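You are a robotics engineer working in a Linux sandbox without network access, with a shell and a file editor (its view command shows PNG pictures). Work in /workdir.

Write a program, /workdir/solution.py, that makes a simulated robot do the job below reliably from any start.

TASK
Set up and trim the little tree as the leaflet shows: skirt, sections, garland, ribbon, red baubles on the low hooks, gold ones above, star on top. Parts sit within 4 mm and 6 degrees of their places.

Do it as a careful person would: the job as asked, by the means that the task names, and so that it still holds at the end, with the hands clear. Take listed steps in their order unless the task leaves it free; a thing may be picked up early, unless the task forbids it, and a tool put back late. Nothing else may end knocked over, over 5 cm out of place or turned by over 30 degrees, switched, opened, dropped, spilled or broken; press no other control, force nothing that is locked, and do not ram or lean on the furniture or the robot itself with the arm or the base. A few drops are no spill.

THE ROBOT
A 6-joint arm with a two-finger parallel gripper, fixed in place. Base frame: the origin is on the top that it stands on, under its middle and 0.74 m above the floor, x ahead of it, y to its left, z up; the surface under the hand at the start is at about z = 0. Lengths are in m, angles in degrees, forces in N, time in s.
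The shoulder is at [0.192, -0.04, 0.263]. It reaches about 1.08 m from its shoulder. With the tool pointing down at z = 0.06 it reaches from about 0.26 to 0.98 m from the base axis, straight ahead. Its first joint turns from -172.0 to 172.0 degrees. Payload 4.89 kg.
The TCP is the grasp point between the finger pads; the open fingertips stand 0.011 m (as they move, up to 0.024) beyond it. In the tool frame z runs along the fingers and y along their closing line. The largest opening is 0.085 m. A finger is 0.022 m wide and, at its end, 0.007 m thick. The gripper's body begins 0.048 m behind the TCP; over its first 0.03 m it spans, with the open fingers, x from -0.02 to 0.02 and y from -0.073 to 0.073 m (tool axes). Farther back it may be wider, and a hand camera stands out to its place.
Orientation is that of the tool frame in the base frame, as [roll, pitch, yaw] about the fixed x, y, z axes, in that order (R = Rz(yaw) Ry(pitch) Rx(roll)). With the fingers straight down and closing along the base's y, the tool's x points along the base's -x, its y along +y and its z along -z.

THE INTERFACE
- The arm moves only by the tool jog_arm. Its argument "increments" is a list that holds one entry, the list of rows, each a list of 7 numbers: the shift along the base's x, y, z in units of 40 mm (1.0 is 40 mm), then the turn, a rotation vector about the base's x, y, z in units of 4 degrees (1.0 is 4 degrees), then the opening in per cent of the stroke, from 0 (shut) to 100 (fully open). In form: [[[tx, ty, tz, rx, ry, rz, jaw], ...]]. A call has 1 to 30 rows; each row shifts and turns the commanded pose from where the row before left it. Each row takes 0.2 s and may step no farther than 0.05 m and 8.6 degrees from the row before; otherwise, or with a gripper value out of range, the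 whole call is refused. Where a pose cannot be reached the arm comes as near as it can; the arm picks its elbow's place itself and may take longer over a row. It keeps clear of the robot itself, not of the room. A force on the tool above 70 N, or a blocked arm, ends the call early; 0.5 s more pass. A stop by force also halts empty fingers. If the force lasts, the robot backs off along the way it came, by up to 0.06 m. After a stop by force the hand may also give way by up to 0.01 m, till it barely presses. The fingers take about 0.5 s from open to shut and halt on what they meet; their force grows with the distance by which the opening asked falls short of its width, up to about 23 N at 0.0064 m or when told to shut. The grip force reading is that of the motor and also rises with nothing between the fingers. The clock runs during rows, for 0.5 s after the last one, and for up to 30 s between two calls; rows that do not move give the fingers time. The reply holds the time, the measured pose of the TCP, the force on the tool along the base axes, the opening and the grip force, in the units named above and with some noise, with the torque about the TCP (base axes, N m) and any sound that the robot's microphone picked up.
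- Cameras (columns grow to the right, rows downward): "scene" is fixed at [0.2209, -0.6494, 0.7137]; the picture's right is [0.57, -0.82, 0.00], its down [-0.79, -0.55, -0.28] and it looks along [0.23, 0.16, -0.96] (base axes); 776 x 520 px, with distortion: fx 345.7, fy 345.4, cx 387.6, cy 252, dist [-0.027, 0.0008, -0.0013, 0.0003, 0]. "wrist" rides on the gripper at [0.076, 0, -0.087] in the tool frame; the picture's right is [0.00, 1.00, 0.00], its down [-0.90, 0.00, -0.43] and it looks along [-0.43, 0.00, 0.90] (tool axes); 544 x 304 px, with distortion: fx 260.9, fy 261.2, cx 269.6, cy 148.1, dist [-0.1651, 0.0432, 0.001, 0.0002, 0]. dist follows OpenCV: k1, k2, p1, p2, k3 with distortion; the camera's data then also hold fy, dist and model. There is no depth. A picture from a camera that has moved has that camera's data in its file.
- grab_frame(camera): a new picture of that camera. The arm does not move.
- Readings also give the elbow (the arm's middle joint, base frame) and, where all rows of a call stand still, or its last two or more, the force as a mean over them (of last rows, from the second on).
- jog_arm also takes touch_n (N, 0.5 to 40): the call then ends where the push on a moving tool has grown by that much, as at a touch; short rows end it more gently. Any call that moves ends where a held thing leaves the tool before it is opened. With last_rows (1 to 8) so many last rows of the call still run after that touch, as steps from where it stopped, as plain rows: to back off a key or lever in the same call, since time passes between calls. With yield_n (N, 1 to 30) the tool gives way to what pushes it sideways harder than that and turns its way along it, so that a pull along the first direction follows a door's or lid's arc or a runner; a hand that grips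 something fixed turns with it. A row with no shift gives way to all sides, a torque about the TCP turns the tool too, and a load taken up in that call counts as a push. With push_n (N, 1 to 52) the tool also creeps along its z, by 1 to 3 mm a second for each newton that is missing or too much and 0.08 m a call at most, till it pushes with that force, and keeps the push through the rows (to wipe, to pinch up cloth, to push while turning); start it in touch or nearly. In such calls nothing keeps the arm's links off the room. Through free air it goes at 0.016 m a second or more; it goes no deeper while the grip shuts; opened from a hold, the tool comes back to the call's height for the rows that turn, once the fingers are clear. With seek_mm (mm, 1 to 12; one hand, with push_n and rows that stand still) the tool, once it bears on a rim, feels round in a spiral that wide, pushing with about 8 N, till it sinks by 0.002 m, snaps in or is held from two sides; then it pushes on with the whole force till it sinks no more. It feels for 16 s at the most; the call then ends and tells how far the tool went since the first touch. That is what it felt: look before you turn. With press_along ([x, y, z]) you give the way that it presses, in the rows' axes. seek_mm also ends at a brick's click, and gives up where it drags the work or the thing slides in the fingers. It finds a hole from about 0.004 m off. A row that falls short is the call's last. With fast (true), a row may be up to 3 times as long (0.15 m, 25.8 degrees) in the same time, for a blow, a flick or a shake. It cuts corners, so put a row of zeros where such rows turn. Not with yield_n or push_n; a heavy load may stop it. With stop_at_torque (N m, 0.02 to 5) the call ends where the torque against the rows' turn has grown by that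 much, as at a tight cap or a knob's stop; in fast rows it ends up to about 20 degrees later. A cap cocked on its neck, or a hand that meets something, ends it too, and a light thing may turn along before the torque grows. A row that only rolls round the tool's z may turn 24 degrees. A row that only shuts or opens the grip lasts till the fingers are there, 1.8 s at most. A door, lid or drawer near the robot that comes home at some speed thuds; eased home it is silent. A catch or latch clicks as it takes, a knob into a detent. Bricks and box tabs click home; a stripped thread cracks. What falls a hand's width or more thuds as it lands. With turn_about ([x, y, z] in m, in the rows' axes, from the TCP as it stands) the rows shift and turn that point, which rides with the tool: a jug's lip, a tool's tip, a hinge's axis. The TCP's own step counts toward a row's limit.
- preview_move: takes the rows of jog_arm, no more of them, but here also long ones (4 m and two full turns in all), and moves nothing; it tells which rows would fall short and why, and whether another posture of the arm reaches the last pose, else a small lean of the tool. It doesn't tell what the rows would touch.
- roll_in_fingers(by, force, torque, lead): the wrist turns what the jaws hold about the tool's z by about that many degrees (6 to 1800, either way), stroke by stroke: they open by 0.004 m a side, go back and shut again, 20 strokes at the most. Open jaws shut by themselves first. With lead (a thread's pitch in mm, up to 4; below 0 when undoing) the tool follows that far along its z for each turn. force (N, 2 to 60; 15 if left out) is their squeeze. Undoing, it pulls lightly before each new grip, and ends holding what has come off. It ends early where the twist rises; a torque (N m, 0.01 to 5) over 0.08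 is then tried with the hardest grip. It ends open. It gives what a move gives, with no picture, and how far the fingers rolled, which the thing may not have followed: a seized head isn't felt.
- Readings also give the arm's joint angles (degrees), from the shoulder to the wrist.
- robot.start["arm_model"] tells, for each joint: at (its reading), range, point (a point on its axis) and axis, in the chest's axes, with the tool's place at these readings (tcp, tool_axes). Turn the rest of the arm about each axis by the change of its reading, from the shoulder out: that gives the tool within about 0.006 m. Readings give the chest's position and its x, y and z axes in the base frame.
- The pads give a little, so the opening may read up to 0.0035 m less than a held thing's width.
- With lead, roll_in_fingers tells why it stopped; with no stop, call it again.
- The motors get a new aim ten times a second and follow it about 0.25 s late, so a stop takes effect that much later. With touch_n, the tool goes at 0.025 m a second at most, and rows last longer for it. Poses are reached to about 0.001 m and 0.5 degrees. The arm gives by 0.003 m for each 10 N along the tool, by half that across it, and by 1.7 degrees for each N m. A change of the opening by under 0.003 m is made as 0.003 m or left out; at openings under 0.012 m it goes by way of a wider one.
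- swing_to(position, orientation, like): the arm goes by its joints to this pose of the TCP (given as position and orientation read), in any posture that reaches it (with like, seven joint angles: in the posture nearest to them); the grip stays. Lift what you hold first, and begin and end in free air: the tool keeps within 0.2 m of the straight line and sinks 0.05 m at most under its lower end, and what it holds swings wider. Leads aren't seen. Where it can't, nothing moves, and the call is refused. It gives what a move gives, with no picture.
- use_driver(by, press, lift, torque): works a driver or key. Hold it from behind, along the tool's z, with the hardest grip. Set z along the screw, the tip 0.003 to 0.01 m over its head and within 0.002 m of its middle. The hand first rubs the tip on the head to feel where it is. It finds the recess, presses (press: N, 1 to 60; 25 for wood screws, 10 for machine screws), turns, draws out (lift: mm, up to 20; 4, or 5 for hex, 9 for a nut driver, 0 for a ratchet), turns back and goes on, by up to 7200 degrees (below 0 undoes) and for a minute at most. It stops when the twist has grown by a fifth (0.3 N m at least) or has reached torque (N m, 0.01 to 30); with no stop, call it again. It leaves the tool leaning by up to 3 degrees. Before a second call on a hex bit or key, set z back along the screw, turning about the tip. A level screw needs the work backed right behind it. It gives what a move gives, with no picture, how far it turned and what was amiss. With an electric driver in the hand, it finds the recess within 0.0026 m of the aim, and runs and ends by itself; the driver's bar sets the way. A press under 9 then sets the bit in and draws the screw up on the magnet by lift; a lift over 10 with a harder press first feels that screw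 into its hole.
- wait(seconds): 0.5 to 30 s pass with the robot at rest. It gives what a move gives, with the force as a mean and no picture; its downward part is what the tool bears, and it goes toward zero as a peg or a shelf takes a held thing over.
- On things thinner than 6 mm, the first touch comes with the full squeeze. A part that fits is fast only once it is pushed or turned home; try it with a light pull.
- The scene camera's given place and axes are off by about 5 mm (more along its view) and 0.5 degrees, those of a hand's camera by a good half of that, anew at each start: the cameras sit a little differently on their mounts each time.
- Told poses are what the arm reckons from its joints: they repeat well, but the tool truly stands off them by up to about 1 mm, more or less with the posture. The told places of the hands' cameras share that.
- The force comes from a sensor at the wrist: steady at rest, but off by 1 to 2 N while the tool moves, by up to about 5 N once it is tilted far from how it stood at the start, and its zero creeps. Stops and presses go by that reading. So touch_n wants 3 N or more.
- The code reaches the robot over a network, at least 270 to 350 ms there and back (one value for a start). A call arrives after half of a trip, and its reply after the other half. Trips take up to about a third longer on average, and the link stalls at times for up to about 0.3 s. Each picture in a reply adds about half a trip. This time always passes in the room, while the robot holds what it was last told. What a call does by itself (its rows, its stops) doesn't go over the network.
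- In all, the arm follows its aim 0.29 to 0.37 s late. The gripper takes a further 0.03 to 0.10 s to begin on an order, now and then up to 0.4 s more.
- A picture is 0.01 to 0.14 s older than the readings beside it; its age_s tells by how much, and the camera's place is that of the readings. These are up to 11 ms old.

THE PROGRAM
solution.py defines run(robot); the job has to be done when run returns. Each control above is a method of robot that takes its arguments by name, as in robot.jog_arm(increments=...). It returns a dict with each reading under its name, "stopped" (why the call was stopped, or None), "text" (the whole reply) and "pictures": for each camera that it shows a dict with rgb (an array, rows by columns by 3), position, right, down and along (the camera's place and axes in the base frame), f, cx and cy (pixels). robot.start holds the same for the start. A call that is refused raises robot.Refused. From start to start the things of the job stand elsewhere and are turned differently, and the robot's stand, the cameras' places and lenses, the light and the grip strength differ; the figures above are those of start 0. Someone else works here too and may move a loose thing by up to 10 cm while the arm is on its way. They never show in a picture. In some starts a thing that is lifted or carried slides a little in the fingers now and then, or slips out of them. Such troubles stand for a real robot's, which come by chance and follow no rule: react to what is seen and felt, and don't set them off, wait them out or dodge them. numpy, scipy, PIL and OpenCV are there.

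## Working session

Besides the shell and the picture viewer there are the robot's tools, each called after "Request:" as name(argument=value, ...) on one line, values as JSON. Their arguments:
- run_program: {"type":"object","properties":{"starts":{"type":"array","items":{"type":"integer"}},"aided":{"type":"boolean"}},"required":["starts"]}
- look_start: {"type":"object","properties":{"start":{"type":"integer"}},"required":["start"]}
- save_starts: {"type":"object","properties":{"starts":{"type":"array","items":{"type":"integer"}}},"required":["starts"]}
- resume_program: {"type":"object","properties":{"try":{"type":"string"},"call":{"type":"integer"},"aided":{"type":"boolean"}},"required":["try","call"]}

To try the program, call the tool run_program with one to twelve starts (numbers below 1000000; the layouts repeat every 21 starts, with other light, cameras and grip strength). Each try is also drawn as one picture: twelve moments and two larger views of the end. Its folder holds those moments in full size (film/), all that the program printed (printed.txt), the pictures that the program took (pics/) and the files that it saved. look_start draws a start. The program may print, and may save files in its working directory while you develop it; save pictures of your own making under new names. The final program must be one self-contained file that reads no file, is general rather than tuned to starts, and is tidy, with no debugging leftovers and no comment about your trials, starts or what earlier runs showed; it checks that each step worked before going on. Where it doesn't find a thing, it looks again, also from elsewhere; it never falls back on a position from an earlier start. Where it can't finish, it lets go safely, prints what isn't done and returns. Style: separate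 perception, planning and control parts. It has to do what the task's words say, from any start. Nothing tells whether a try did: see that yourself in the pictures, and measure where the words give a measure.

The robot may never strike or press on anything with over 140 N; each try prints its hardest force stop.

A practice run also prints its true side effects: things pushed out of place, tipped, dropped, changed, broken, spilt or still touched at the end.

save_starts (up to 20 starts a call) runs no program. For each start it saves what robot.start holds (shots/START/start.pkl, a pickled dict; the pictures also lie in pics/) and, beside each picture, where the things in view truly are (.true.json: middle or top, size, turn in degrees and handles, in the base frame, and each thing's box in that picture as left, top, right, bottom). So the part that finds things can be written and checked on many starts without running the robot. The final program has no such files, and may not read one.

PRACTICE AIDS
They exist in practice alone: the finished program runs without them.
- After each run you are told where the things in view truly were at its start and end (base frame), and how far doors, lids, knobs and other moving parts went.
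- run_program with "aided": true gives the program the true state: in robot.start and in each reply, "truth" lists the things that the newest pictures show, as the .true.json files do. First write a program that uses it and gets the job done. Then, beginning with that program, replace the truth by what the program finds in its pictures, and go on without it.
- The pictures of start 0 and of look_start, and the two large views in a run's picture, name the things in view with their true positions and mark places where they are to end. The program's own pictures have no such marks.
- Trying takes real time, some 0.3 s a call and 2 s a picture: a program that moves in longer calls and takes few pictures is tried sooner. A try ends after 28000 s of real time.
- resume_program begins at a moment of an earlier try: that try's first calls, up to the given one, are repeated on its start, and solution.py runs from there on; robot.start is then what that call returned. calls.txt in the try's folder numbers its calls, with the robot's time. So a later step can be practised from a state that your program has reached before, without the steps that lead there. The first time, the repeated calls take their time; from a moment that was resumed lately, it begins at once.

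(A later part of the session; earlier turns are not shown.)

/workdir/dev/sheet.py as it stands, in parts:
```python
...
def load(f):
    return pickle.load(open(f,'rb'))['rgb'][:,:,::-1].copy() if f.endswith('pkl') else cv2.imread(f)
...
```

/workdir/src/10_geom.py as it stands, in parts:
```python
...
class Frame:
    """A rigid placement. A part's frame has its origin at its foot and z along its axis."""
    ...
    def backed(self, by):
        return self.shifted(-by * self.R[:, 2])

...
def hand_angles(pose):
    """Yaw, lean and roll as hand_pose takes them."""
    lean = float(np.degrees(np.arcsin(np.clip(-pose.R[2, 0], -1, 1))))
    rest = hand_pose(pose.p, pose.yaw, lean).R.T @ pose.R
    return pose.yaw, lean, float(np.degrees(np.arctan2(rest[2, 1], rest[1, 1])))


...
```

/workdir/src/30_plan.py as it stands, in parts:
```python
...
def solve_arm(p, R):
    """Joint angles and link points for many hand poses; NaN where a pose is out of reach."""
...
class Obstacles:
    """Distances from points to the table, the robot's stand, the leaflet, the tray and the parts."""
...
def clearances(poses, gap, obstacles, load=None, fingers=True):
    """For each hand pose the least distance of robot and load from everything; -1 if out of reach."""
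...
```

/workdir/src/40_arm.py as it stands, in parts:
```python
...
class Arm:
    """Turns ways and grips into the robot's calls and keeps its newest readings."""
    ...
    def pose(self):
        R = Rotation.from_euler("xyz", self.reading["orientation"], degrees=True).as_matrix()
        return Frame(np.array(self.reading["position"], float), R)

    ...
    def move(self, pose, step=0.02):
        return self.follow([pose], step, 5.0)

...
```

```bash
cd /workdir && cat dev/a1.py dev/lib.py dev/mk.sh dev/sheet.py dev/rect.py
```

```text
import pickle
np.set_printoptions(precision=4,suppress=True,linewidth=220)
def pinch(point, yaw, lean, width, depth, roll=0.0):
    f = hand_pose(point, yaw, lean, roll)
    return f.backed(fingertip(width) - depth)

class Dev:
    def __init__(s, robot):
        s.arm = Arm(robot); s.n = 0
        s.parts = {}; s.T = {}
        s.leaflet = upright([0.11, -0.76, 0]); s.tray = None
        s.update(robot.start['truth'])
    def update(s, T):
        for t in T or []:
            nm = t['name']
            if 'holder' in nm or 'leaflet' in nm: s.T[nm] = t; continue
            k = [k for k in ('stand','skirt','large','middle','small','garland','ribbon','star','red','gold') if k in nm.split()][0]
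            if k in ('red', 'gold'): continue
            s.T[k] = t
            z = {'large':0.0465,'middle':0.0435,'small':0.0495,'garland':0.005}.get(k, t['size'][2]/2)
            s.parts.setdefault(k, Part(k, k)).frame = upright(np.array(t['centre']) - z * UP, t['yaw'])
        if s.tray is None and 'star' in s.parts:
            f = s.parts['star'].frame; s.tray = upright(f.p - f.R @ TRAY_STAR, f.yaw)
            for j, seat in enumerate(TRAY_SEATS):
                nm = ('red' if j < 4 else 'gold') + str(j % 4 + 1); s.parts[nm] = Part(nm, 'bauble', s.tray @ upright(seat))
    def snap(s, tag, cam='wrist'):
        r = s.arm.robot.grab_frame(camera=cam); d = dict(r['pictures'][cam]); l = s.arm.reading
        d.update(truth=r.get('truth'), tcp=l['position'], ori=l['orientation'], gap=l['finger_gap'])
        s.n += 1; pickle.dump(d, open(f'p{s.n:03d}_{tag}.pkl', 'wb')); s.last = r.get('truth'); s.update(s.last)
    def show(s, key, near=None):
        for t in s.last or []:
            if key in t['name'].split() and (near is None or np.linalg.norm(np.array(t['centre']) - near) < 0.03):
                print('    truth', key, t['centre'], 'yaw', t['yaw'], 'tilt', t['tilt'], t['foot_top_z'], 'in hand', s.arm.pose.inverse()(t['centre']))
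    def say(s, tag):
        l = s.arm.reading
        print(tag, 't', l['t'], l['position'], 'F', l['wrist_force'], 'M', l['moment'], 'gap', l['finger_gap'], l['grasp_force'], l['stopped'], {k: v for k, v in l.items() if 'sound' in k or 'heard' in k})
    def obs(s, *skip):
        return Obstacles([p for p in s.parts.values() if p.name not in skip], s.tray, s.leaflet)
    def travel(s, goal, held=None, load=None):
        way = plan_way(s.arm.pose, goal, s.arm.gap, s.obs(held), load)
        if way is None: raise Failure('no way')
        if not s.arm.follow(way): s.say('STOPPED')
        if np.linalg.norm(s.arm.pose.p - goal.p) > 0.0015: print('short', s.arm.pose.p - goal.p); s.arm.reckon(); s.arm.move(goal)
        s.arm.reckon()
    def room(s, name, poses, gap, load=None):
        a = clearances(poses, gap, s.obs(name), load)
        return a

def load_of(kind, in_hand):
    sp = part_spheres(kind); sp[:, :3] = in_hand(sp[:, :3]); return sp

def run(robot):
    d = Dev(robot); arm = d.arm; P = d.parts
    PHI = 45.0
    def pick(name, grips, opening, back=0.05, lift=0.05):
        def choose():
            G = grips(P[name].frame)
            room = np.minimum.reduce([d.room(name, [g for g, _ in G], opening), d.room(name, [g.backed(back) for g, _ in G], opening), d.room(name, [g.raised(lift) for g, _ in G], opening)])
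            score = np.minimum(room, 0.02) - np.array([c for _, c in G]); k = int(np.argmax(score))
            print(name, 'grip', np.round(hand_angles(G[k][0])), 'room', room[k]); return k
        k = choose(); g = grips(P[name].frame)[k][0]
        arm.opening = opening
        d.travel(g.backed(back)); d.snap(name + '_pre')
        g = grips(P[name].frame)[k][0]; f0 = P[name].frame
        arm.move(g.backed(0.012)); arm.move(g, 0.005); d.say('at grip')
        arm.grip(0); d.say('gripped')
        in_hand = arm.pose.inverse() @ f0
        arm.move(g.raised(lift), 0.01); arm.rest(); d.say('lifted'); d.snap(name + '_held'); d.show(name.rstrip('1234'), (arm.pose @ in_hand).p + 0.02 * UP if P[name].kind == 'bauble' else None)
        print('    expected', (arm.pose @ in_hand).p)
        return in_hand
    def place_pose(name, in_hand, targets, gap, above):
        F = [t @ in_hand.inverse() for t in targets]
        room = np.minimum(d.room(name, F, gap), d.room(name, [f.raised(above) for f in F], gap))
        turn_by = np.array([abs(wrap(f.yaw - arm.pose.yaw)) for f in F])
        k = int(np.argmax(np.minimum(room, 0.02) - 1e-5 * turn_by)); print(name, 'place', np.round(hand_angles(F[k])), room[k])
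        return F[k]
    def release(name, opening, back=0.05):
        arm.grip(opening); d.say('released'); arm.move(arm.pose.backed(back), 0.01); d.snap(name + '_done'); d.show(name.rstrip('1234'), arm.pose.backed(-back).p if P[name].kind == 'bauble' else None); d.show('stand')
    def insert(name, in_hand, z, yaws, depth, opening):
        axis = P['stand'].frame.p * [1, 1, 0]
        F = place_pose(name, in_hand, [upright(axis + z * UP, y) for y in yaws], opening, depth + 0.02)
        d.travel(F.raised(depth + 0.02), name, load_of(P[name].kind, in_hand)); d.snap(name + '_over'); d.show(name); d.snap(name + '_overs', 'scene'); d.show('stand')
        arm.move(F.raised(depth + 0.003), 0.005)
        for h in np.linspace(depth, -0.002, 4):
            hit = arm.feel(F.raised(h), 5); d.say(f'down {h:.3f} {arm.pose.p[2] - F.p[2]:.4f}')
            if hit: break
        release(name, opening)
    yaws = np.arange(0, 360, 15.0)
    base = lambda f: bearing(SHOULDER - f.p)
    ih = pick('skirt', lambda f: [(pinch(f([0, 0, 0.030]), y, 0, 0.033, 0), 1e-5 * abs(wrap(y - base(f)))) for y in yaws], 0.055, lift=0.02)
    insert('skirt', ih, 0.0, yaws, 0.072, 0.05)
    ih = pick('large', lambda f: [(pinch(f([0, 0, 0.060]), base(f) + y, l, 0.019, 0), 1e-4 * l + 1e-5 * abs(y)) for y in (-20, 0, 20) for l in (20, 30, 40)], 0.045, lift=0.02)
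    insert('large', ih, 0.070, PHI + np.arange(4) * 90, 0.025, 0.04)
    def ring(radius, z, leans, width):
        return lambda f: [(pinch(f(radius * heading(a) + z * UP), f.yaw + a + s, l, width, -0.011 * abs(np.tan(np.radians(l))) * 0.8), 1e-4 * abs(l) + 1e-5 * abs(wrap(f.yaw + a + s - base(f)))) for a in yaws for s in (90, -90) for l in leans]
    def lay(name, ih, z, opening):
        axis = P['stand'].frame.p * [1, 1, 0]
        F = place_pose(name, ih, [upright(axis + z * UP, y) for y in yaws], opening, 0.08)
        d.travel(F.raised(0.08), name, load_of(name, ih)); d.snap(name + '_over'); d.show(name)
        arm.move(F.raised(0.008), 0.008); d.say('low'); d.snap(name + '_low'); d.show(name)
        release(name, opening, 0.07)
    ih = pick('garland', ring(0.065, 0.0015, [0], 0.01), 0.035, lift=0.02)
    lay('garland', ih, 0.070 + 0.032, 0.022)
    ih = pick('middle', lambda f: [(pinch(f([0, 0, 0.050]), y, 0, 0.019, 0), 1e-5 * abs(wrap(y - base(f)))) for y in yaws], 0.045, lift=0.02)
    insert('middle', ih, 0.144, PHI + np.arange(4) * 90, 0.025, 0.04)
    ih = pick('ribbon', ring(0.0465, 0.004, [-40, -30, 30, 40], 0.003), 0.025, lift=0.02)
    lay('ribbon', ih, 0.144 + 0.028, 0.014)
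    ih = pick('small', lambda f: [(pinch(f([0, 0, 0.076]), y, 0, 0.01, 0), 1e-5 * abs(wrap(y - base(f)))) for y in yaws], 0.04, lift=0.02)
    insert('small', ih, 0.212, PHI + np.arange(12) * 30, 0.025, 0.035)
    d.show('skirt'); d.show('garland'); d.show('ribbon')
    def hang(name, section, k):
        lean = 33 if section == 'large' else 25
        ih = pick(name, lambda f: [(pinch(f([0, 0, 0.014]), f.yaw + s, lean, 0.028, 0.006), 0) for s in (90, -90)], 0.036, lift=0.02)
        sec = P[section]; a = PHI + 90 * k; out = heading(a)
        notch = sec.frame.p + sec.shape.hook * out + HOOK_NOTCH_Z * UP
        def loop_at(c):
            F = [upright(c - LOOP_Z * UP, a + s) @ ih.inverse() for s in (90, -90)]
            return max(F, key=lambda f: f.R[:, 0] @ out)
        tip = notch + HOOK_TIP_OUT * out + 0.011 * UP
        way = [loop_at(tip + 0.02 * out), loop_at(tip + 0.002 * out), loop_at(notch + 0.002 * UP), loop_at(notch - 0.008 * UP)]
        print(name, 'room', d.room(name, way, 0.036))
        d.travel(way[0], name, load_of('bauble', ih)); d.snap(name + '_over'); d.show(name[:-1], (arm.pose @ ih).p + 0.028 * UP)
        arm.follow(way[1:], 0.004); d.say('threaded'); d.snap(name + '_thread')
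        P[name].frame = arm.pose @ ih
        arm.grip(0.04); arm.move(arm.aim.backed(0.05), 0.008); d.snap(name + '_done'); d.show(name[:-1], notch - 0.027 * UP); print('    notch', notch); d.show(section)
    for k in range(4): hang(f'red{k+1}', 'large', k)
    for k in range(4): hang(f'gold{k+1}', 'middle', k)
    ih = pick('star', lambda f: [(pinch(f([0, 0, 0.014]), f.yaw + s, -60, 0.018, 0.004), 0) for s in (90, -90)], 0.028, lift=0.035)
    insert('star', ih, P['small'].frame.p[2] + 0.084, PHI + np.arange(4) * 90, 0.02, 0.026)
    d.travel(hand_pose([0.36, -0.3, 0.3], 90, 20)); d.snap('end'); d.snap('ends', 'scene')
import glob
_src=''.join(open(f).read() for f in sorted(glob.glob('/workdir/src/*.py')))
exec(compile(_src,'/workdir/dev/_all.py','exec'))
open('/workdir/dev/_all.py','w').write(_src)
np.set_printoptions(precision=4,suppress=True,linewidth=200)
import json,pickle
def truth_parts(T):
    P={}; n={'red':0,'gold':0}
    for t in T:
        nm=t['name']
        if 'holder' in nm: continue
        k=[k for k in ('stand','skirt','large','middle','small','garland','ribbon','star','red','gold') if k in nm.split()][0]
        c=np.array(t['centre']); kind=k
        z={'large':0.0465,'middle':0.0435,'small':0.0495,'garland':0.005}.get(k,t['size'][2]/2)
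        if k in n: n[k]+=1; k=k+str(n[k]); kind='bauble'
        P[k]=Part(k,kind,upright(c-z*UP,t['yaw']))
    return P
def layout(i):
    T=json.load(open(f'/workdir/shots/{i}/pics/000_scene.true.json'))['things']
    P=truth_parts(T); s=P['star'].frame
    tray=upright(s.p-s.R@TRAY_STAR,s.yaw)
    P={k:v for k,v in P.items() if v.kind!='bauble'}
    for j,seat in enumerate(TRAY_SEATS):
        nm=('red' if j<4 else 'gold')+str(j%4+1); P[nm]=Part(nm,'bauble',tray@upright(seat))
    return P,tray
#!/bin/bash
cd /workdir; cat src/*.py "$@" > solution.py; python3 -m py_compile solution.py
import sys, pickle, cv2, numpy as np, glob
def load(f):
    return pickle.load(open(f,'rb'))['rgb'][:,:,::-1].copy() if f.endswith('pkl') else cv2.imread(f)
def sheet(files, out, cols=2, scale=1.5, flip=False, gamma=1.0, crop=None):
    ims=[]
    for f in files:
        im=load(f) if isinstance(f,str) else f
        if crop: im=im[crop[1]:crop[3],crop[0]:crop[2]]
        if flip: im=im[::-1,::-1]
        im=(255*(im/255.)**gamma).astype(np.uint8)
        im=cv2.resize(im,None,fx=scale,fy=scale,interpolation=cv2.INTER_CUBIC)
        if isinstance(f,str): cv2.putText(im,f.split('/')[-1][:-4],(4,14),0,0.5,(255,255,0),1)
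        ims.append(im)
    h=max(i.shape[0] for i in ims); w=max(i.shape[1] for i in ims)
    ims=[cv2.copyMakeBorder(i,0,h-i.shape[0],0,w-i.shape[1],0) for i in ims]
    while len(ims)%cols: ims.append(ims[0]*0)
    cv2.imwrite(out,np.vstack([np.hstack(ims[k:k+cols]) for k in range(0,len(ims),cols)]))
if __name__=='__main__':
    import argparse
    ap=argparse.ArgumentParser(); ap.add_argument('files',nargs='+'); ap.add_argument('-o',default='view/a.png'); ap.add_argument('-c',type=int,default=2); ap.add_argument('-s',type=float,default=1.5); ap.add_argument('-f',action='store_true'); ap.add_argument('-g',type=float,default=1.0); ap.add_argument('--crop',type=int,nargs=4)
    a=ap.parse_args(); sheet(a.files,a.o,a.c,a.s,a.f,a.g,a.crop)
import numpy as np, cv2, pickle
def proj(p, X):
    d=np.asarray(X)-p['position']; z=d@p['along']; x=d@p['right']/z; y=d@p['down']/z
    k1,k2,p1,p2,k3=p['dist']; r2=x*x+y*y; s=1+k1*r2+k2*r2*r2
    return np.stack([p['f']*(x*s+2*p1*x*y+p2*(r2+2*x*x))+p['cx'], p['fy']*(y*s+p1*(r2+2*y*y)+2*p2*x*y)+p['cy']],-1)
def plane(p,o,ex,ey,xr,yr,res=0.0002,gamma=0.7,grid=0.01):
    xs=np.arange(xr[0],xr[1],res); ys=np.arange(yr[1],yr[0],-res)
    X=np.asarray(o)+xs[None,:,None]*np.asarray(ex)+ys[:,None,None]*np.asarray(ey)
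    uv=proj(p,X).astype(np.float32)
    im=cv2.remap(p['rgb'][:,:,::-1].copy(),uv[...,0],uv[...,1],cv2.INTER_CUBIC)
    im=(255*(im/255.)**gamma).astype(np.uint8); ov=im.copy()
    for x in np.arange(np.ceil(xr[0]/grid)*grid,xr[1],grid):
        c=int(round((x-xr[0])/res)); cv2.line(ov,(c,0),(c,im.shape[0]),(255,255,0),1); cv2.putText(im,f'{x*1000:.0f}',(c+2,12),0,0.35,(255,0,0),1); cv2.putText(ov,f'{x*1000:.0f}',(c+2,12),0,0.35,(255,0,0),1)
    for y in np.arange(np.ceil(yr[0]/grid)*grid,yr[1],grid):
        r=int(round((yr[1]-y)/res)); cv2.line(ov,(0,r),(im.shape[1],r),(255,255,0),1); cv2.putText(im,f'{y*1000:.0f}',(2,r-2),0,0.35,(0,0,255),1); cv2.putText(ov,f'{y*1000:.0f}',(2,r-2),0,0.35,(0,0,255),1)
    return cv2.addWeighted(im,0.7,ov,0.3,0)
def side(p,c,w,zr,ex=None,**k):
    if ex is None:
        d=np.array([*c[:2],0])-[*p['position'][:2],0]; d/=np.linalg.norm(d); ex=np.cross(d,[0,0,1])
    return plane(p,[c[0],c[1],0],ex,[0,0,1],(-w,w) if np.isscalar(w) else w,zr,**k)
def L(f): return pickle.load(open(f,'rb'))
def hs(ims):
    h=max(i.shape[0] for i in ims); return np.hstack([cv2.copyMakeBorder(i,0,h-i.shape[0],0,4,0) for i in ims])
def vs(ims):
    w=max(i.shape[1] for i in ims); return np.vstack([cv2.copyMakeBorder(i,0,4,0,w-i.shape[1],0) for i in ims])
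def ray(p,u,v):
    K=np.array([[p['f'],0,p['cx']],[0,p['fy'],p['cy']],[0,0,1]])
    x,y=cv2.undistortPoints(np.array([[[u,v]]],float),K,np.array(p['dist']))[0,0]
    d=p['right']*x+p['down']*y+p['along']; return d/np.linalg.norm(d)
def tri(obs):
    A=0;b=0
    for p,u,v in obs:
        d=ray(p,u,v); M=np.eye(3)-np.outer(d,d); A=A+M; b=b+M@p['position']
    return np.linalg.solve(A,b)
```

```bash
cd /workdir && tail -40 runs/007_start1/printed.txt | cut -c1-260; tail -22 runs/007_start1/calls.txt | cut -c1-260
```

```text
down -0.002 0.0002 t 208.9 [0.3139, -0.498, 0.3124] F [-0.5, 0.1, 3.5] M [0.14, 0.02, 0.01] gap 0.0099 25.7 None {}
released t 210.8 [0.3139, -0.498, 0.3124] F [-0.1, -0.4, -0.6] M [0.07, 0.02, 0.02] gap 0.0347 0.1 None {}
    truth small [0.314, -0.498, 0.262] yaw 75.0 tilt 0 [0.207, 0.316] in hand [ 0.0005 -0.0004  0.1001]
    truth skirt [0.314, -0.498, 0.023] yaw 90.0 tilt 0 [0.001, 0.045] in hand [ 0.0022 -0.0004  0.3391]
    truth garland [0.314, -0.498, 0.109] yaw 91.0 tilt 0 [0.102, 0.117] in hand [ 0.0016 -0.0004  0.2531]
    truth ribbon [0.32, -0.502, 0.184] yaw 83.0 tilt 5 [0.17, 0.199] in hand [-0.0061 -0.001   0.1781]
red1 grip [-2. 33.  0.] room -0.00506591207438081
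at grip t 230.3 [0.2651, -0.3272, 0.0352] F [-0.6, -1.9, 2.6] M [0.22, -0.25, -0.11] gap 0.0347 0.1 None {}
gripped t 231.8 [0.2653, -0.3272, 0.0355] F [0.1, -1.4, 3.5] M [0.21, -0.22, -0.11] gap 0.0281 26.2 None {}
lifted t 235.4 [0.2653, -0.327, 0.0552] F [-1.1, -1.1, 2.6] M [0.11, -0.3, -0.06] gap 0.0281 26.2 None {}
    truth red [0.255, -0.328, 0.054] yaw 88.0 tilt 4 [0.025, 0.083] in hand [-0.008   0.0013  0.0066]
    expected [ 0.2554 -0.3265  0.0257]
red1 room [0.0268 0.0171 0.0141 0.0143]
    truth red [0.424, -0.39, 0.068] yaw 134.0 tilt 4 [0.04, 0.097] in hand [-0.0083  0.0014  0.007 ]
threaded t 245.9 [0.4072, -0.4033, 0.0514] F [1.2, -0.6, 2.6] M [0.19, 0.02, -0.06] gap 0.0281 25.2 None {}
    truth red [0.399, -0.413, 0.051] yaw 133.0 tilt 1 [0.023, 0.079] in hand [-0.0114  0.001   0.0569]
    notch [ 0.4007 -0.4103  0.0735]
    truth large [0.313, -0.498, 0.117] yaw 135.0 tilt 0 [0.065, 0.168] in hand [-0.1488 -0.0001  0.0672]
red2 grip [178.  33.  -0.] room 0.0011579650292867097
at grip t 262.9 [0.2218, -0.2797, 0.0772] F [2.1, 0.5, -3.6] M [-0.06, -0.02, -0.05] gap 0.0363 0.0 None {}
gripped t 264.4 [0.2218, -0.2796, 0.0772] F [2.0, 0.4, -3.0] M [-0.04, 0.0, -0.05] gap 0.0 19.9 None {}
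lifted t 268.0 [0.2219, -0.2792, 0.0969] F [1.8, 1.3, -4.2] M [-0.15, -0.1, -0.15] gap 0.0 18.5 None {}
    truth red [0.257, -0.282, 0.034] yaw 88.0 tilt 0 [0.006, 0.062] in hand [ 0.0046 -0.0016  0.0719]
    expected [ 0.2571 -0.2803  0.0257]
red2 room [-1.      0.0056  0.0045  0.0045]
Traceback (most recent call last):
  File "solution.py", line 608, in run
    for k in range(4): hang(f'red{k+1}', 'large', k)
                       ~~~~^^^^^^^^^^^^^^^^^^^^^^^^^
  File "solution.py", line 604, in hang
    d.travel(way[0], name, load_of('bauble', ih)); d.snap(name + '_over'); d.show(name[:-1], (arm.pose @ ih).p + 0.028 * UP)
    ~~~~~~~~^^^^^^^^^^^^^^^^^^^^^^^^^^^^^^^^^^^^^
  File "solution.py", line 523, in travel
    if way is None: raise Failure('no way')
                    ^^^^^^^^^^^^^^^^^^^^^^^
<run_path>.Failure: no way
109 225.8 s grab_frame
110 228.0 s jog_arm
111 230.3 s jog_arm
112 231.8 s jog_arm
113 234.0 s jog_arm
114 235.4 s wait
115 235.8 s grab_frame
116 241.3 s jog_arm
117 241.7 s grab_frame
118 245.9 s jog_arm
119 246.3 s grab_frame
120 247.9 s jog_arm
121 251.0 s jog_arm
122 251.4 s grab_frame
123 259.4 s jog_arm
124 259.8 s grab_frame
125 261.3 s jog_arm
126 262.9 s jog_arm
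127 264.4 s jog_arm
128 266.6 s jog_arm
129 268.0 s wait
130 268.4 s grab_frame
```

```bash
cd /workdir && cat > dev/t_prev.py <<'E'
exec(open('/workdir/dev/lib.py').read())
S=pickle.load(open('runs/008_start1/prev.pkl','rb'))
print(len(S)); 
ob=Obstacles([])
rows=[]
for p,R,q,text in S:
    f=Frame(np.array(p),np.array(R))
    c=clearances([f],0.04,ob)[0]
    a,_=solve_arm(f.p[None],f.R[None])
    ok='every row' in text
    last=text
    rows.append((ok,c,*f.p,*hand_angles(f),*a[0],text))
import collections
print(collections.Counter((r[0], r[1]>0) for r in rows))
for r in sorted([r for r in rows if not r[0] and r[1]>-0.005],key=lambda r:-r[1])[:50]:
    print(np.round(r[1:5],3),np.round(r[5:14]),r[-1][:140])
E
python3 dev/t_prev.py; cat dev/e4.py
```

```text
400
Counter({(True, np.True_): 277, (False, np.False_): 95, (False, np.True_): 23, (True, np.False_): 5})
[ 0.022  0.236 -0.247  0.046] [ 57.  33.   0. -57.  37. 158. 210. 120.  62.] would fall short: row 11, 12 (row 11: the arm would meet the robot's body; short by 0.015 m and 0.0 degrees; another posture of the arm reac
[ 0.02   0.192 -0.03   0.043] [-16.  33.  -0. -44.  10. 160. 140. 105. 155.] would fall short: row 12 (row 12: the arm would meet the robot's body; short by 0.018 m and 0.0 degrees; no clear posture reaches the last p
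[ 0.019  0.158 -0.232  0.038] [ 86. -60.  -0. -97.  35. 125. 100.  92.  -1.] would fall short: row 10, 11, 12 (row 10: the arm would meet the robot's body; short by 0.007 m and 0.0 degrees; another posture of the arm 
[ 0.018  0.173 -0.228  0.04 ] [118. -45.  -0. -81.  26. 132. 115. 103. -14.] would fall short: row 10, 11, 12 (row 10: the arm would meet the robot's body; short by 0.006 m and 0.0 degrees; another posture of the arm 
[0.018 0.197 0.035 0.04 ] [134. -45.  -0. -48.  16. 157. 128.  92.  -2.] would fall short: row 11, 12 (row 11: the arm would meet the robot's body; short by 0.037 m and 0.0 degrees; another posture of the arm reac
[ 0.013  0.209 -0.363  0.05 ] [-118.  -45.   -0.  -68.   50.  149.  232.  123. -140.] would fall short: row 12 (row 12: the arm would meet the robot's body; short by 0.006 m and 0.0 degrees; no clear posture reaches the last p
[ 0.011  0.16  -0.229  0.055] [158. -30.   0. -75.  15. 148. 144. 113. -49.] would fall short: row 11, 12 (row 11: the arm would meet the robot's body; short by 0.016 m and 0.0 degrees; another posture of the arm reac
[ 0.009  0.247 -0.266  0.031] [-117.  -45.    0.  -51.   54.  154.  230.  130. -122.] would fall short: row 12 (row 12: the arm would meet the robot's body; short by 0.004 m and 0.0 degrees; no clear posture reaches the last p
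[ 0.009  0.21  -0.367  0.039] [   0.  -30.   -0. -107.   24.  145.  160.   61.   71.] would fall short: row 7, 8, 9, 10, 11, 12 (row 7: the arm would meet the robot's body; short by 0.003 m and 2.0 degrees; another posture of 
[0.009 0.213 0.028 0.028] [112. -60.  -0. -64.  31. 152. 123.  86.   2.] would fall short: row 11, 12 (row 11: the arm would meet the robot's body; short by 0.039 m and 0.0 degrees; another posture of the arm reac
[ 0.008  0.116 -0.197  0.028] [116. -60.  -0. -88.  34. 131. 108. 111. -13.] would fall short: row 10, 11, 12 (row 10: the arm would meet the robot's body; short by 0.01 m and 0.0 degrees; another posture of the arm r
[ 0.008  0.168 -0.162  0.042] [-160.  -45.    0.  -49.   28.  158.  166.  131.  -61.] would fall short: row 11, 12 (row 11: the arm would meet the robot's body; short by 0.024 m and 0.0 degrees; another posture of the arm reac
[ 0.008  0.299 -0.365  0.033] [-33. -45.  -0. -98.  54. 154. 230.  50. 123.] would fall short: row 12 (row 12: the arm would meet the robot's body; short by 0.007 m and 0.0 degrees; no clear posture reaches the last p
[ 0.008  0.15  -0.222  0.031] [-43.  20.   0. -87.  17. 153. 155. 104. 138.] would fall short: row 11, 12 (row 11: the arm would meet the robot's body; short by 0.031 m and 0.0 degrees; another posture of the arm reac
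[ 0.007  0.228 -0.034  0.029] [-118.  -45.   -0.   -4.   32.  159.  170.  130.  -58.] would fall short: row 12 (row 12: the arm would meet the robot's body; short by 0.059 m and 0.0 degrees; another posture of the arm reaches 
[ 0.006  0.201 -0.415  0.052] [ -29.  -30.   -0. -106.   28.  147.  182.   61.  105.] would fall short: row 9, 10, 11, 12 (row 9: the arm would meet the robot's body; short by 0.03 m and 1.0 degrees; another posture of the arm
[ 0.006  0.281 -0.316  0.054] [ -92.  -45.    0.  -62.   56.  153.  250.  111. -158.] would fall short: row 12 (row 12: the arm would meet the robot's body; short by 0.025 m and 0.0 degrees; no clear posture reaches the last p
[ 0.004  0.169 -0.229  0.027] [176. -30.   0. -70.  24. 151. 162. 117. -63.] would fall short: row 11, 12 (row 11: the arm would meet the robot's body; short by 0.046 m and 0.0 degrees; another posture of the arm reac
[ 0.004  0.132 -0.211  0.027] [-69.  33.   0. -92.  20. 146. 135. 103. 160.] would fall short: row 11, 12 (row 11: the arm would meet the robot's body; short by 0.047 m and 0.0 degrees; no clear posture reaches the la
[ 0.003  0.123 -0.194  0.03 ] [111. -45.  -0. -92.  25. 141. 123. 106. -16.] would fall short: row 10, 11, 12 (row 10: the arm would meet the robot's body; short by 0.011 m and 0.0 degrees; no clear posture reaches th
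[ 0.003  0.081 -0.383  0.049] [  78.   33.   -0. -111.   48.  159.  240.   85.   -8.] would fall short: row 9, 10, 11, 12 (row 9: the arm would meet the robot's body; short by 0.007 m and 0.0 degrees; no clear posture reaches 
[ 0.002  0.172 -0.154  0.06 ] [154. -45.   0. -63.  18. 145. 124. 115. -28.] would fall short: row 11, 12 (row 11: the arm would meet the robot's body; short by 0.018 m and 0.0 degrees; another posture of the arm reac
[ 0.001  0.205 -0.219  0.026] [ 70. -30.   0. -95.  19. 147. 137.  83.  13.] would fall short: row 11, 12 (row 11: the arm would meet the robot's body; short by 0.008 m and 0.0 degrees; no clear posture reaches the la
[-0.001  0.112 -0.367  0.043] [-155.  -60.    0.  -70.   51.  142.  201.  150. -100.] would fall short: row 12 (row 12: the arm would meet the robot's body; short by 0.022 m and 0.0 degrees; no clear posture reaches the last p
[-0.001  0.153 -0.396  0.057] [-152.   33.   -0. -110.   24.  130.  127.   69. -143.] would fall short: row 7, 8, 9, 10, 11, 12 (row 7: the arm would meet the robot's body; short by 0.007 m and 5.0 degrees; no clear posture re
[-0.002  0.18  -0.192  0.051] [-50.  20.  -0. -82.   9. 154. 146. 100. 150.] would fall short: row 11, 12 (row 11: the arm would meet the robot's body; short by 0.015 m and 0.0 degrees; no clear posture reaches the la
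[-0.003  0.185 -0.025  0.032] [116. -60.  -0. -71.  30. 149. 119.  96.  -3.] would fall short: row 11, 12 (row 11: the arm would meet the robot's body; short by 0.044 m and 0.0 degrees; no clear posture reaches the la
[-0.004  0.16  -0.305  0.05 ] [ 171.   20.    0. -114.   14.  158.  166.   71. -106.] would fall short: row 9, 10, 11, 12 (row 9: the arm would meet the robot's body; short by 0.024 m and 0.0 degrees; no clear posture reaches 
[-0.005  0.127 -0.102  0.027] [-154.  -60.   -0.  -34.   42.  159.  160.  139.  -41.] would fall short: row 10, 11, 12 (row 10: the arm would meet the robot's body; short by 0.013 m and 0.0 degrees; no clear posture reaches th
import pickle
def rows_of(start, poses):
    rows, last = [], start
    for pose in poses:
        w = Rotation.from_matrix(pose.R @ last.R.T).as_rotvec(degrees=True)
        rows.append([float(v) for v in (*((pose.p - last.p) / 0.04), *(w / 4), 42)]); last = pose
    return rows
def run(robot):
    arm = Arm(robot); ob = Obstacles([])
    arm.opening = 0.036
    arm.follow(plan_way(arm.pose, hand_pose([0.3, -0.3, 0.2], 90), 0.085, ob))
    g = hand_pose([0.2475, -0.2805, 0.0347], 178, 33)
    r = robot.preview_move(increments=[rows_of(arm.pose, [g.raised(0.1), g.backed(0.05), g.backed(0.04), g.backed(0.03), g])]); print(r)
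    rng = np.random.default_rng(0); out = []
    while len(out) < 400:
        g = hand_pose([rng.uniform(0.08, 0.32), rng.uniform(-0.42, 0.05), rng.uniform(0.025, 0.06)], rng.uniform(0, 360), rng.choice([-60, -45, -30, 0, 20, 33]))
        q, _ = solve_arm(g.p[None], g.R[None])
        if not (q[0, 2] < 166 and abs(q[0, 5]) < 170 and 10 < q[0, 4] < 170): continue
        tips, body = hand_spheres(0.036)
        if ob.clearance(placed_spheres(np.vstack([tips, body]), g.p[None], g.R[None]))[0] < -0.005: continue
        a, b = polar(arm.pose), polar(g); m = b.copy(); m[2] = 0.2; m[0] = max(m[0], 0.4); m2 = b.copy(); m2[2] = 0.15
        way = polar_way([a, m, m2, b]); way = [way[int(i)] for i in np.linspace(0, len(way) - 1, 12)]
        try: r = robot.preview_move(increments=[rows_of(arm.pose, way)])
        except Exception as e: r = {'text': 'REFUSED ' + str(e)}
        out.append((g.p, g.R, q[0], r['text']))
    pickle.dump(out, open('prev.pkl', 'wb'))
```

```bash
cd /workdir && cat > dev/e5.py <<'E'
def run(robot):
    arm = Arm(robot); print(robot.start['text'])
    arm.opening=0.036
    print(solve_arm(arm.pose.p[None],arm.pose.R[None])[0])
    g=arm.pose.backed(-0.038)
    r=robot.preview_move(increments=[[[*((g.p-arm.pose.p)/0.04),0,0,0,42]]]); print(r['text'])
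    arm.move(g); print(arm.reading['text'])
E
dev/mk.sh dev/e5.py
```

```text
(no output)
```

Request:
resume_program(try="007_start1", call=123, aided=true)

```text
start 1: the program ran to its end; ended at 261 s after 2 calls; force stops 0; side effects: none; picture: runs/009_start1/film.png
truly, at the start (base frame, m): little tree stand middle [0.313, -0.498, 0.047], turned 68.0 degrees; mini red bauble middle [0.255, -0.326, 0.034], turned 88.0 degrees; mini red bauble middle [0.257, -0.281, 0.034], turned 88.0 degrees; large tree section middle [0.304, -0.911, 0.047], turned 99.0 degrees; mini red bauble middle [0.259, -0.235, 0.034], turned 88.0 degrees; mini red bauble middle [0.26, -0.189, 0.034], turned 88.0 degrees; small tree section middle [0.456, -0.054, 0.05], turned 88.0 degrees; mini gold bauble middle [0.209, -0.325, 0.034], turned 88.0 degrees; mini gold bauble middle [0.211, -0.279, 0.034], turned 88.0 degrees; wired bead garland middle [0.231, -0.659, 0.005], turned 91.0 degrees; mini gold bauble middle [0.213, -0.233, 0.034], turned 88.0 degrees; mini gold bauble middle [0.214, -0.187, 0.034], turned 88.0 degrees; middle tree section middle [0.43, -0.266, 0.044], turned 90.0 degrees; wired ribbon hoop middle [0.293, -0.023, 0.009], turned 82.0 degrees; star topper middle [0.239, -0.138, 0.049], turned 88.0 degrees; little tree skirt middle [0.408, -0.669, 0.022], turned 91.0 degrees
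truly, at the end (base frame, m): little tree stand middle [0.313, -0.498, 0.047], turned 68.0 degrees; mini red bauble middle [0.399, -0.413, 0.051], turned 133.0 degrees; mini red bauble middle [0.257, -0.282, 0.034], turned 88.0 degrees; large tree section middle [0.313, -0.498, 0.117], turned 135.0 degrees; mini red bauble middle [0.259, -0.236, 0.034], turned 88.0 degrees; mini red bauble middle [0.26, -0.19, 0.034], turned 88.0 degrees; small tree section middle [0.314, -0.498, 0.262], turned 75.0 degrees; mini gold bauble middle [0.209, -0.326, 0.034], turned 88.0 degrees; mini gold bauble middle [0.211, -0.28, 0.034], turned 88.0 degrees; wired bead garland middle [0.314, -0.498, 0.109], turned 91.0 degrees; mini gold bauble middle [0.213, -0.234, 0.034], turned 88.0 degrees; mini gold bauble middle [0.214, -0.188, 0.034], turned 88.0 degrees; middle tree section middle [0.313, -0.498, 0.188], turned 45.0 degrees; wired ribbon hoop middle [0.32, -0.502, 0.184], turned 83.0 degrees; star topper middle [0.239, -0.139, 0.049], turned 88.0 degrees; little tree skirt middle [0.314, -0.498, 0.023], turned 90.0 degrees
t: 259.4
position: [0.2216, -0.2795, 0.0772]
orientation: [180.0, 32.9, 178.0]
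wrist_force: [2.2, 0.2, -3.0]
moment: [-0.02, 0.03, -0.02]
finger_gap: 0.0363
grasp_force: 0.0
joint angles: [-112.7, 7.5, 0.0, 159.4, 154.1, 59.5, -114.2]
elbow: [0.0449, -0.0541, 0.684]
joints allow a turn about the tool's z of: [280.0, -60.0]
chest position: [-0.0001, -0.0, 0.2629]
chest axes: [[1.0, 0.0, 0.0], [0.0, 1.0, 0.0], [0.0, 0.0, 1.0]]
[[-112.70463106    7.46748203  159.37618569  153.96046522   59.46305963
  -114.23523249]]
would fall short: row 1 (row 1: the arm would meet the robot's body; short by 0.038 m and 0.0 degrees; another posture of the arm reaches the last pose)
t: 261.1
position: [0.2218, -0.2797, 0.0773]
orientation: [180.0, 32.9, 178.0]
wrist_force: [2.2, 0.4, -3.0]
moment: [-0.04, 0.03, -0.04]
finger_gap: 0.0363
grasp_force: 0.1
joint angles: [-112.7, 7.5, 0.0, 159.4, 154.0, 59.4, -114.2]
elbow: [0.0449, -0.0541, 0.684]
out of reach, approached as far as the arm can: row 1 (row 1: the arm would meet the robot's body; short by 0.006 m and 0.0 degrees)
joints allow a turn about the tool's z of: [280.0, -60.0]
chest position: [-0.0001, -0.0, 0.2629]
chest axes: [[1.0, 0.0, 0.0], [0.0, 1.0, 0.0], [0.0, 0.0, 1.0]]
```

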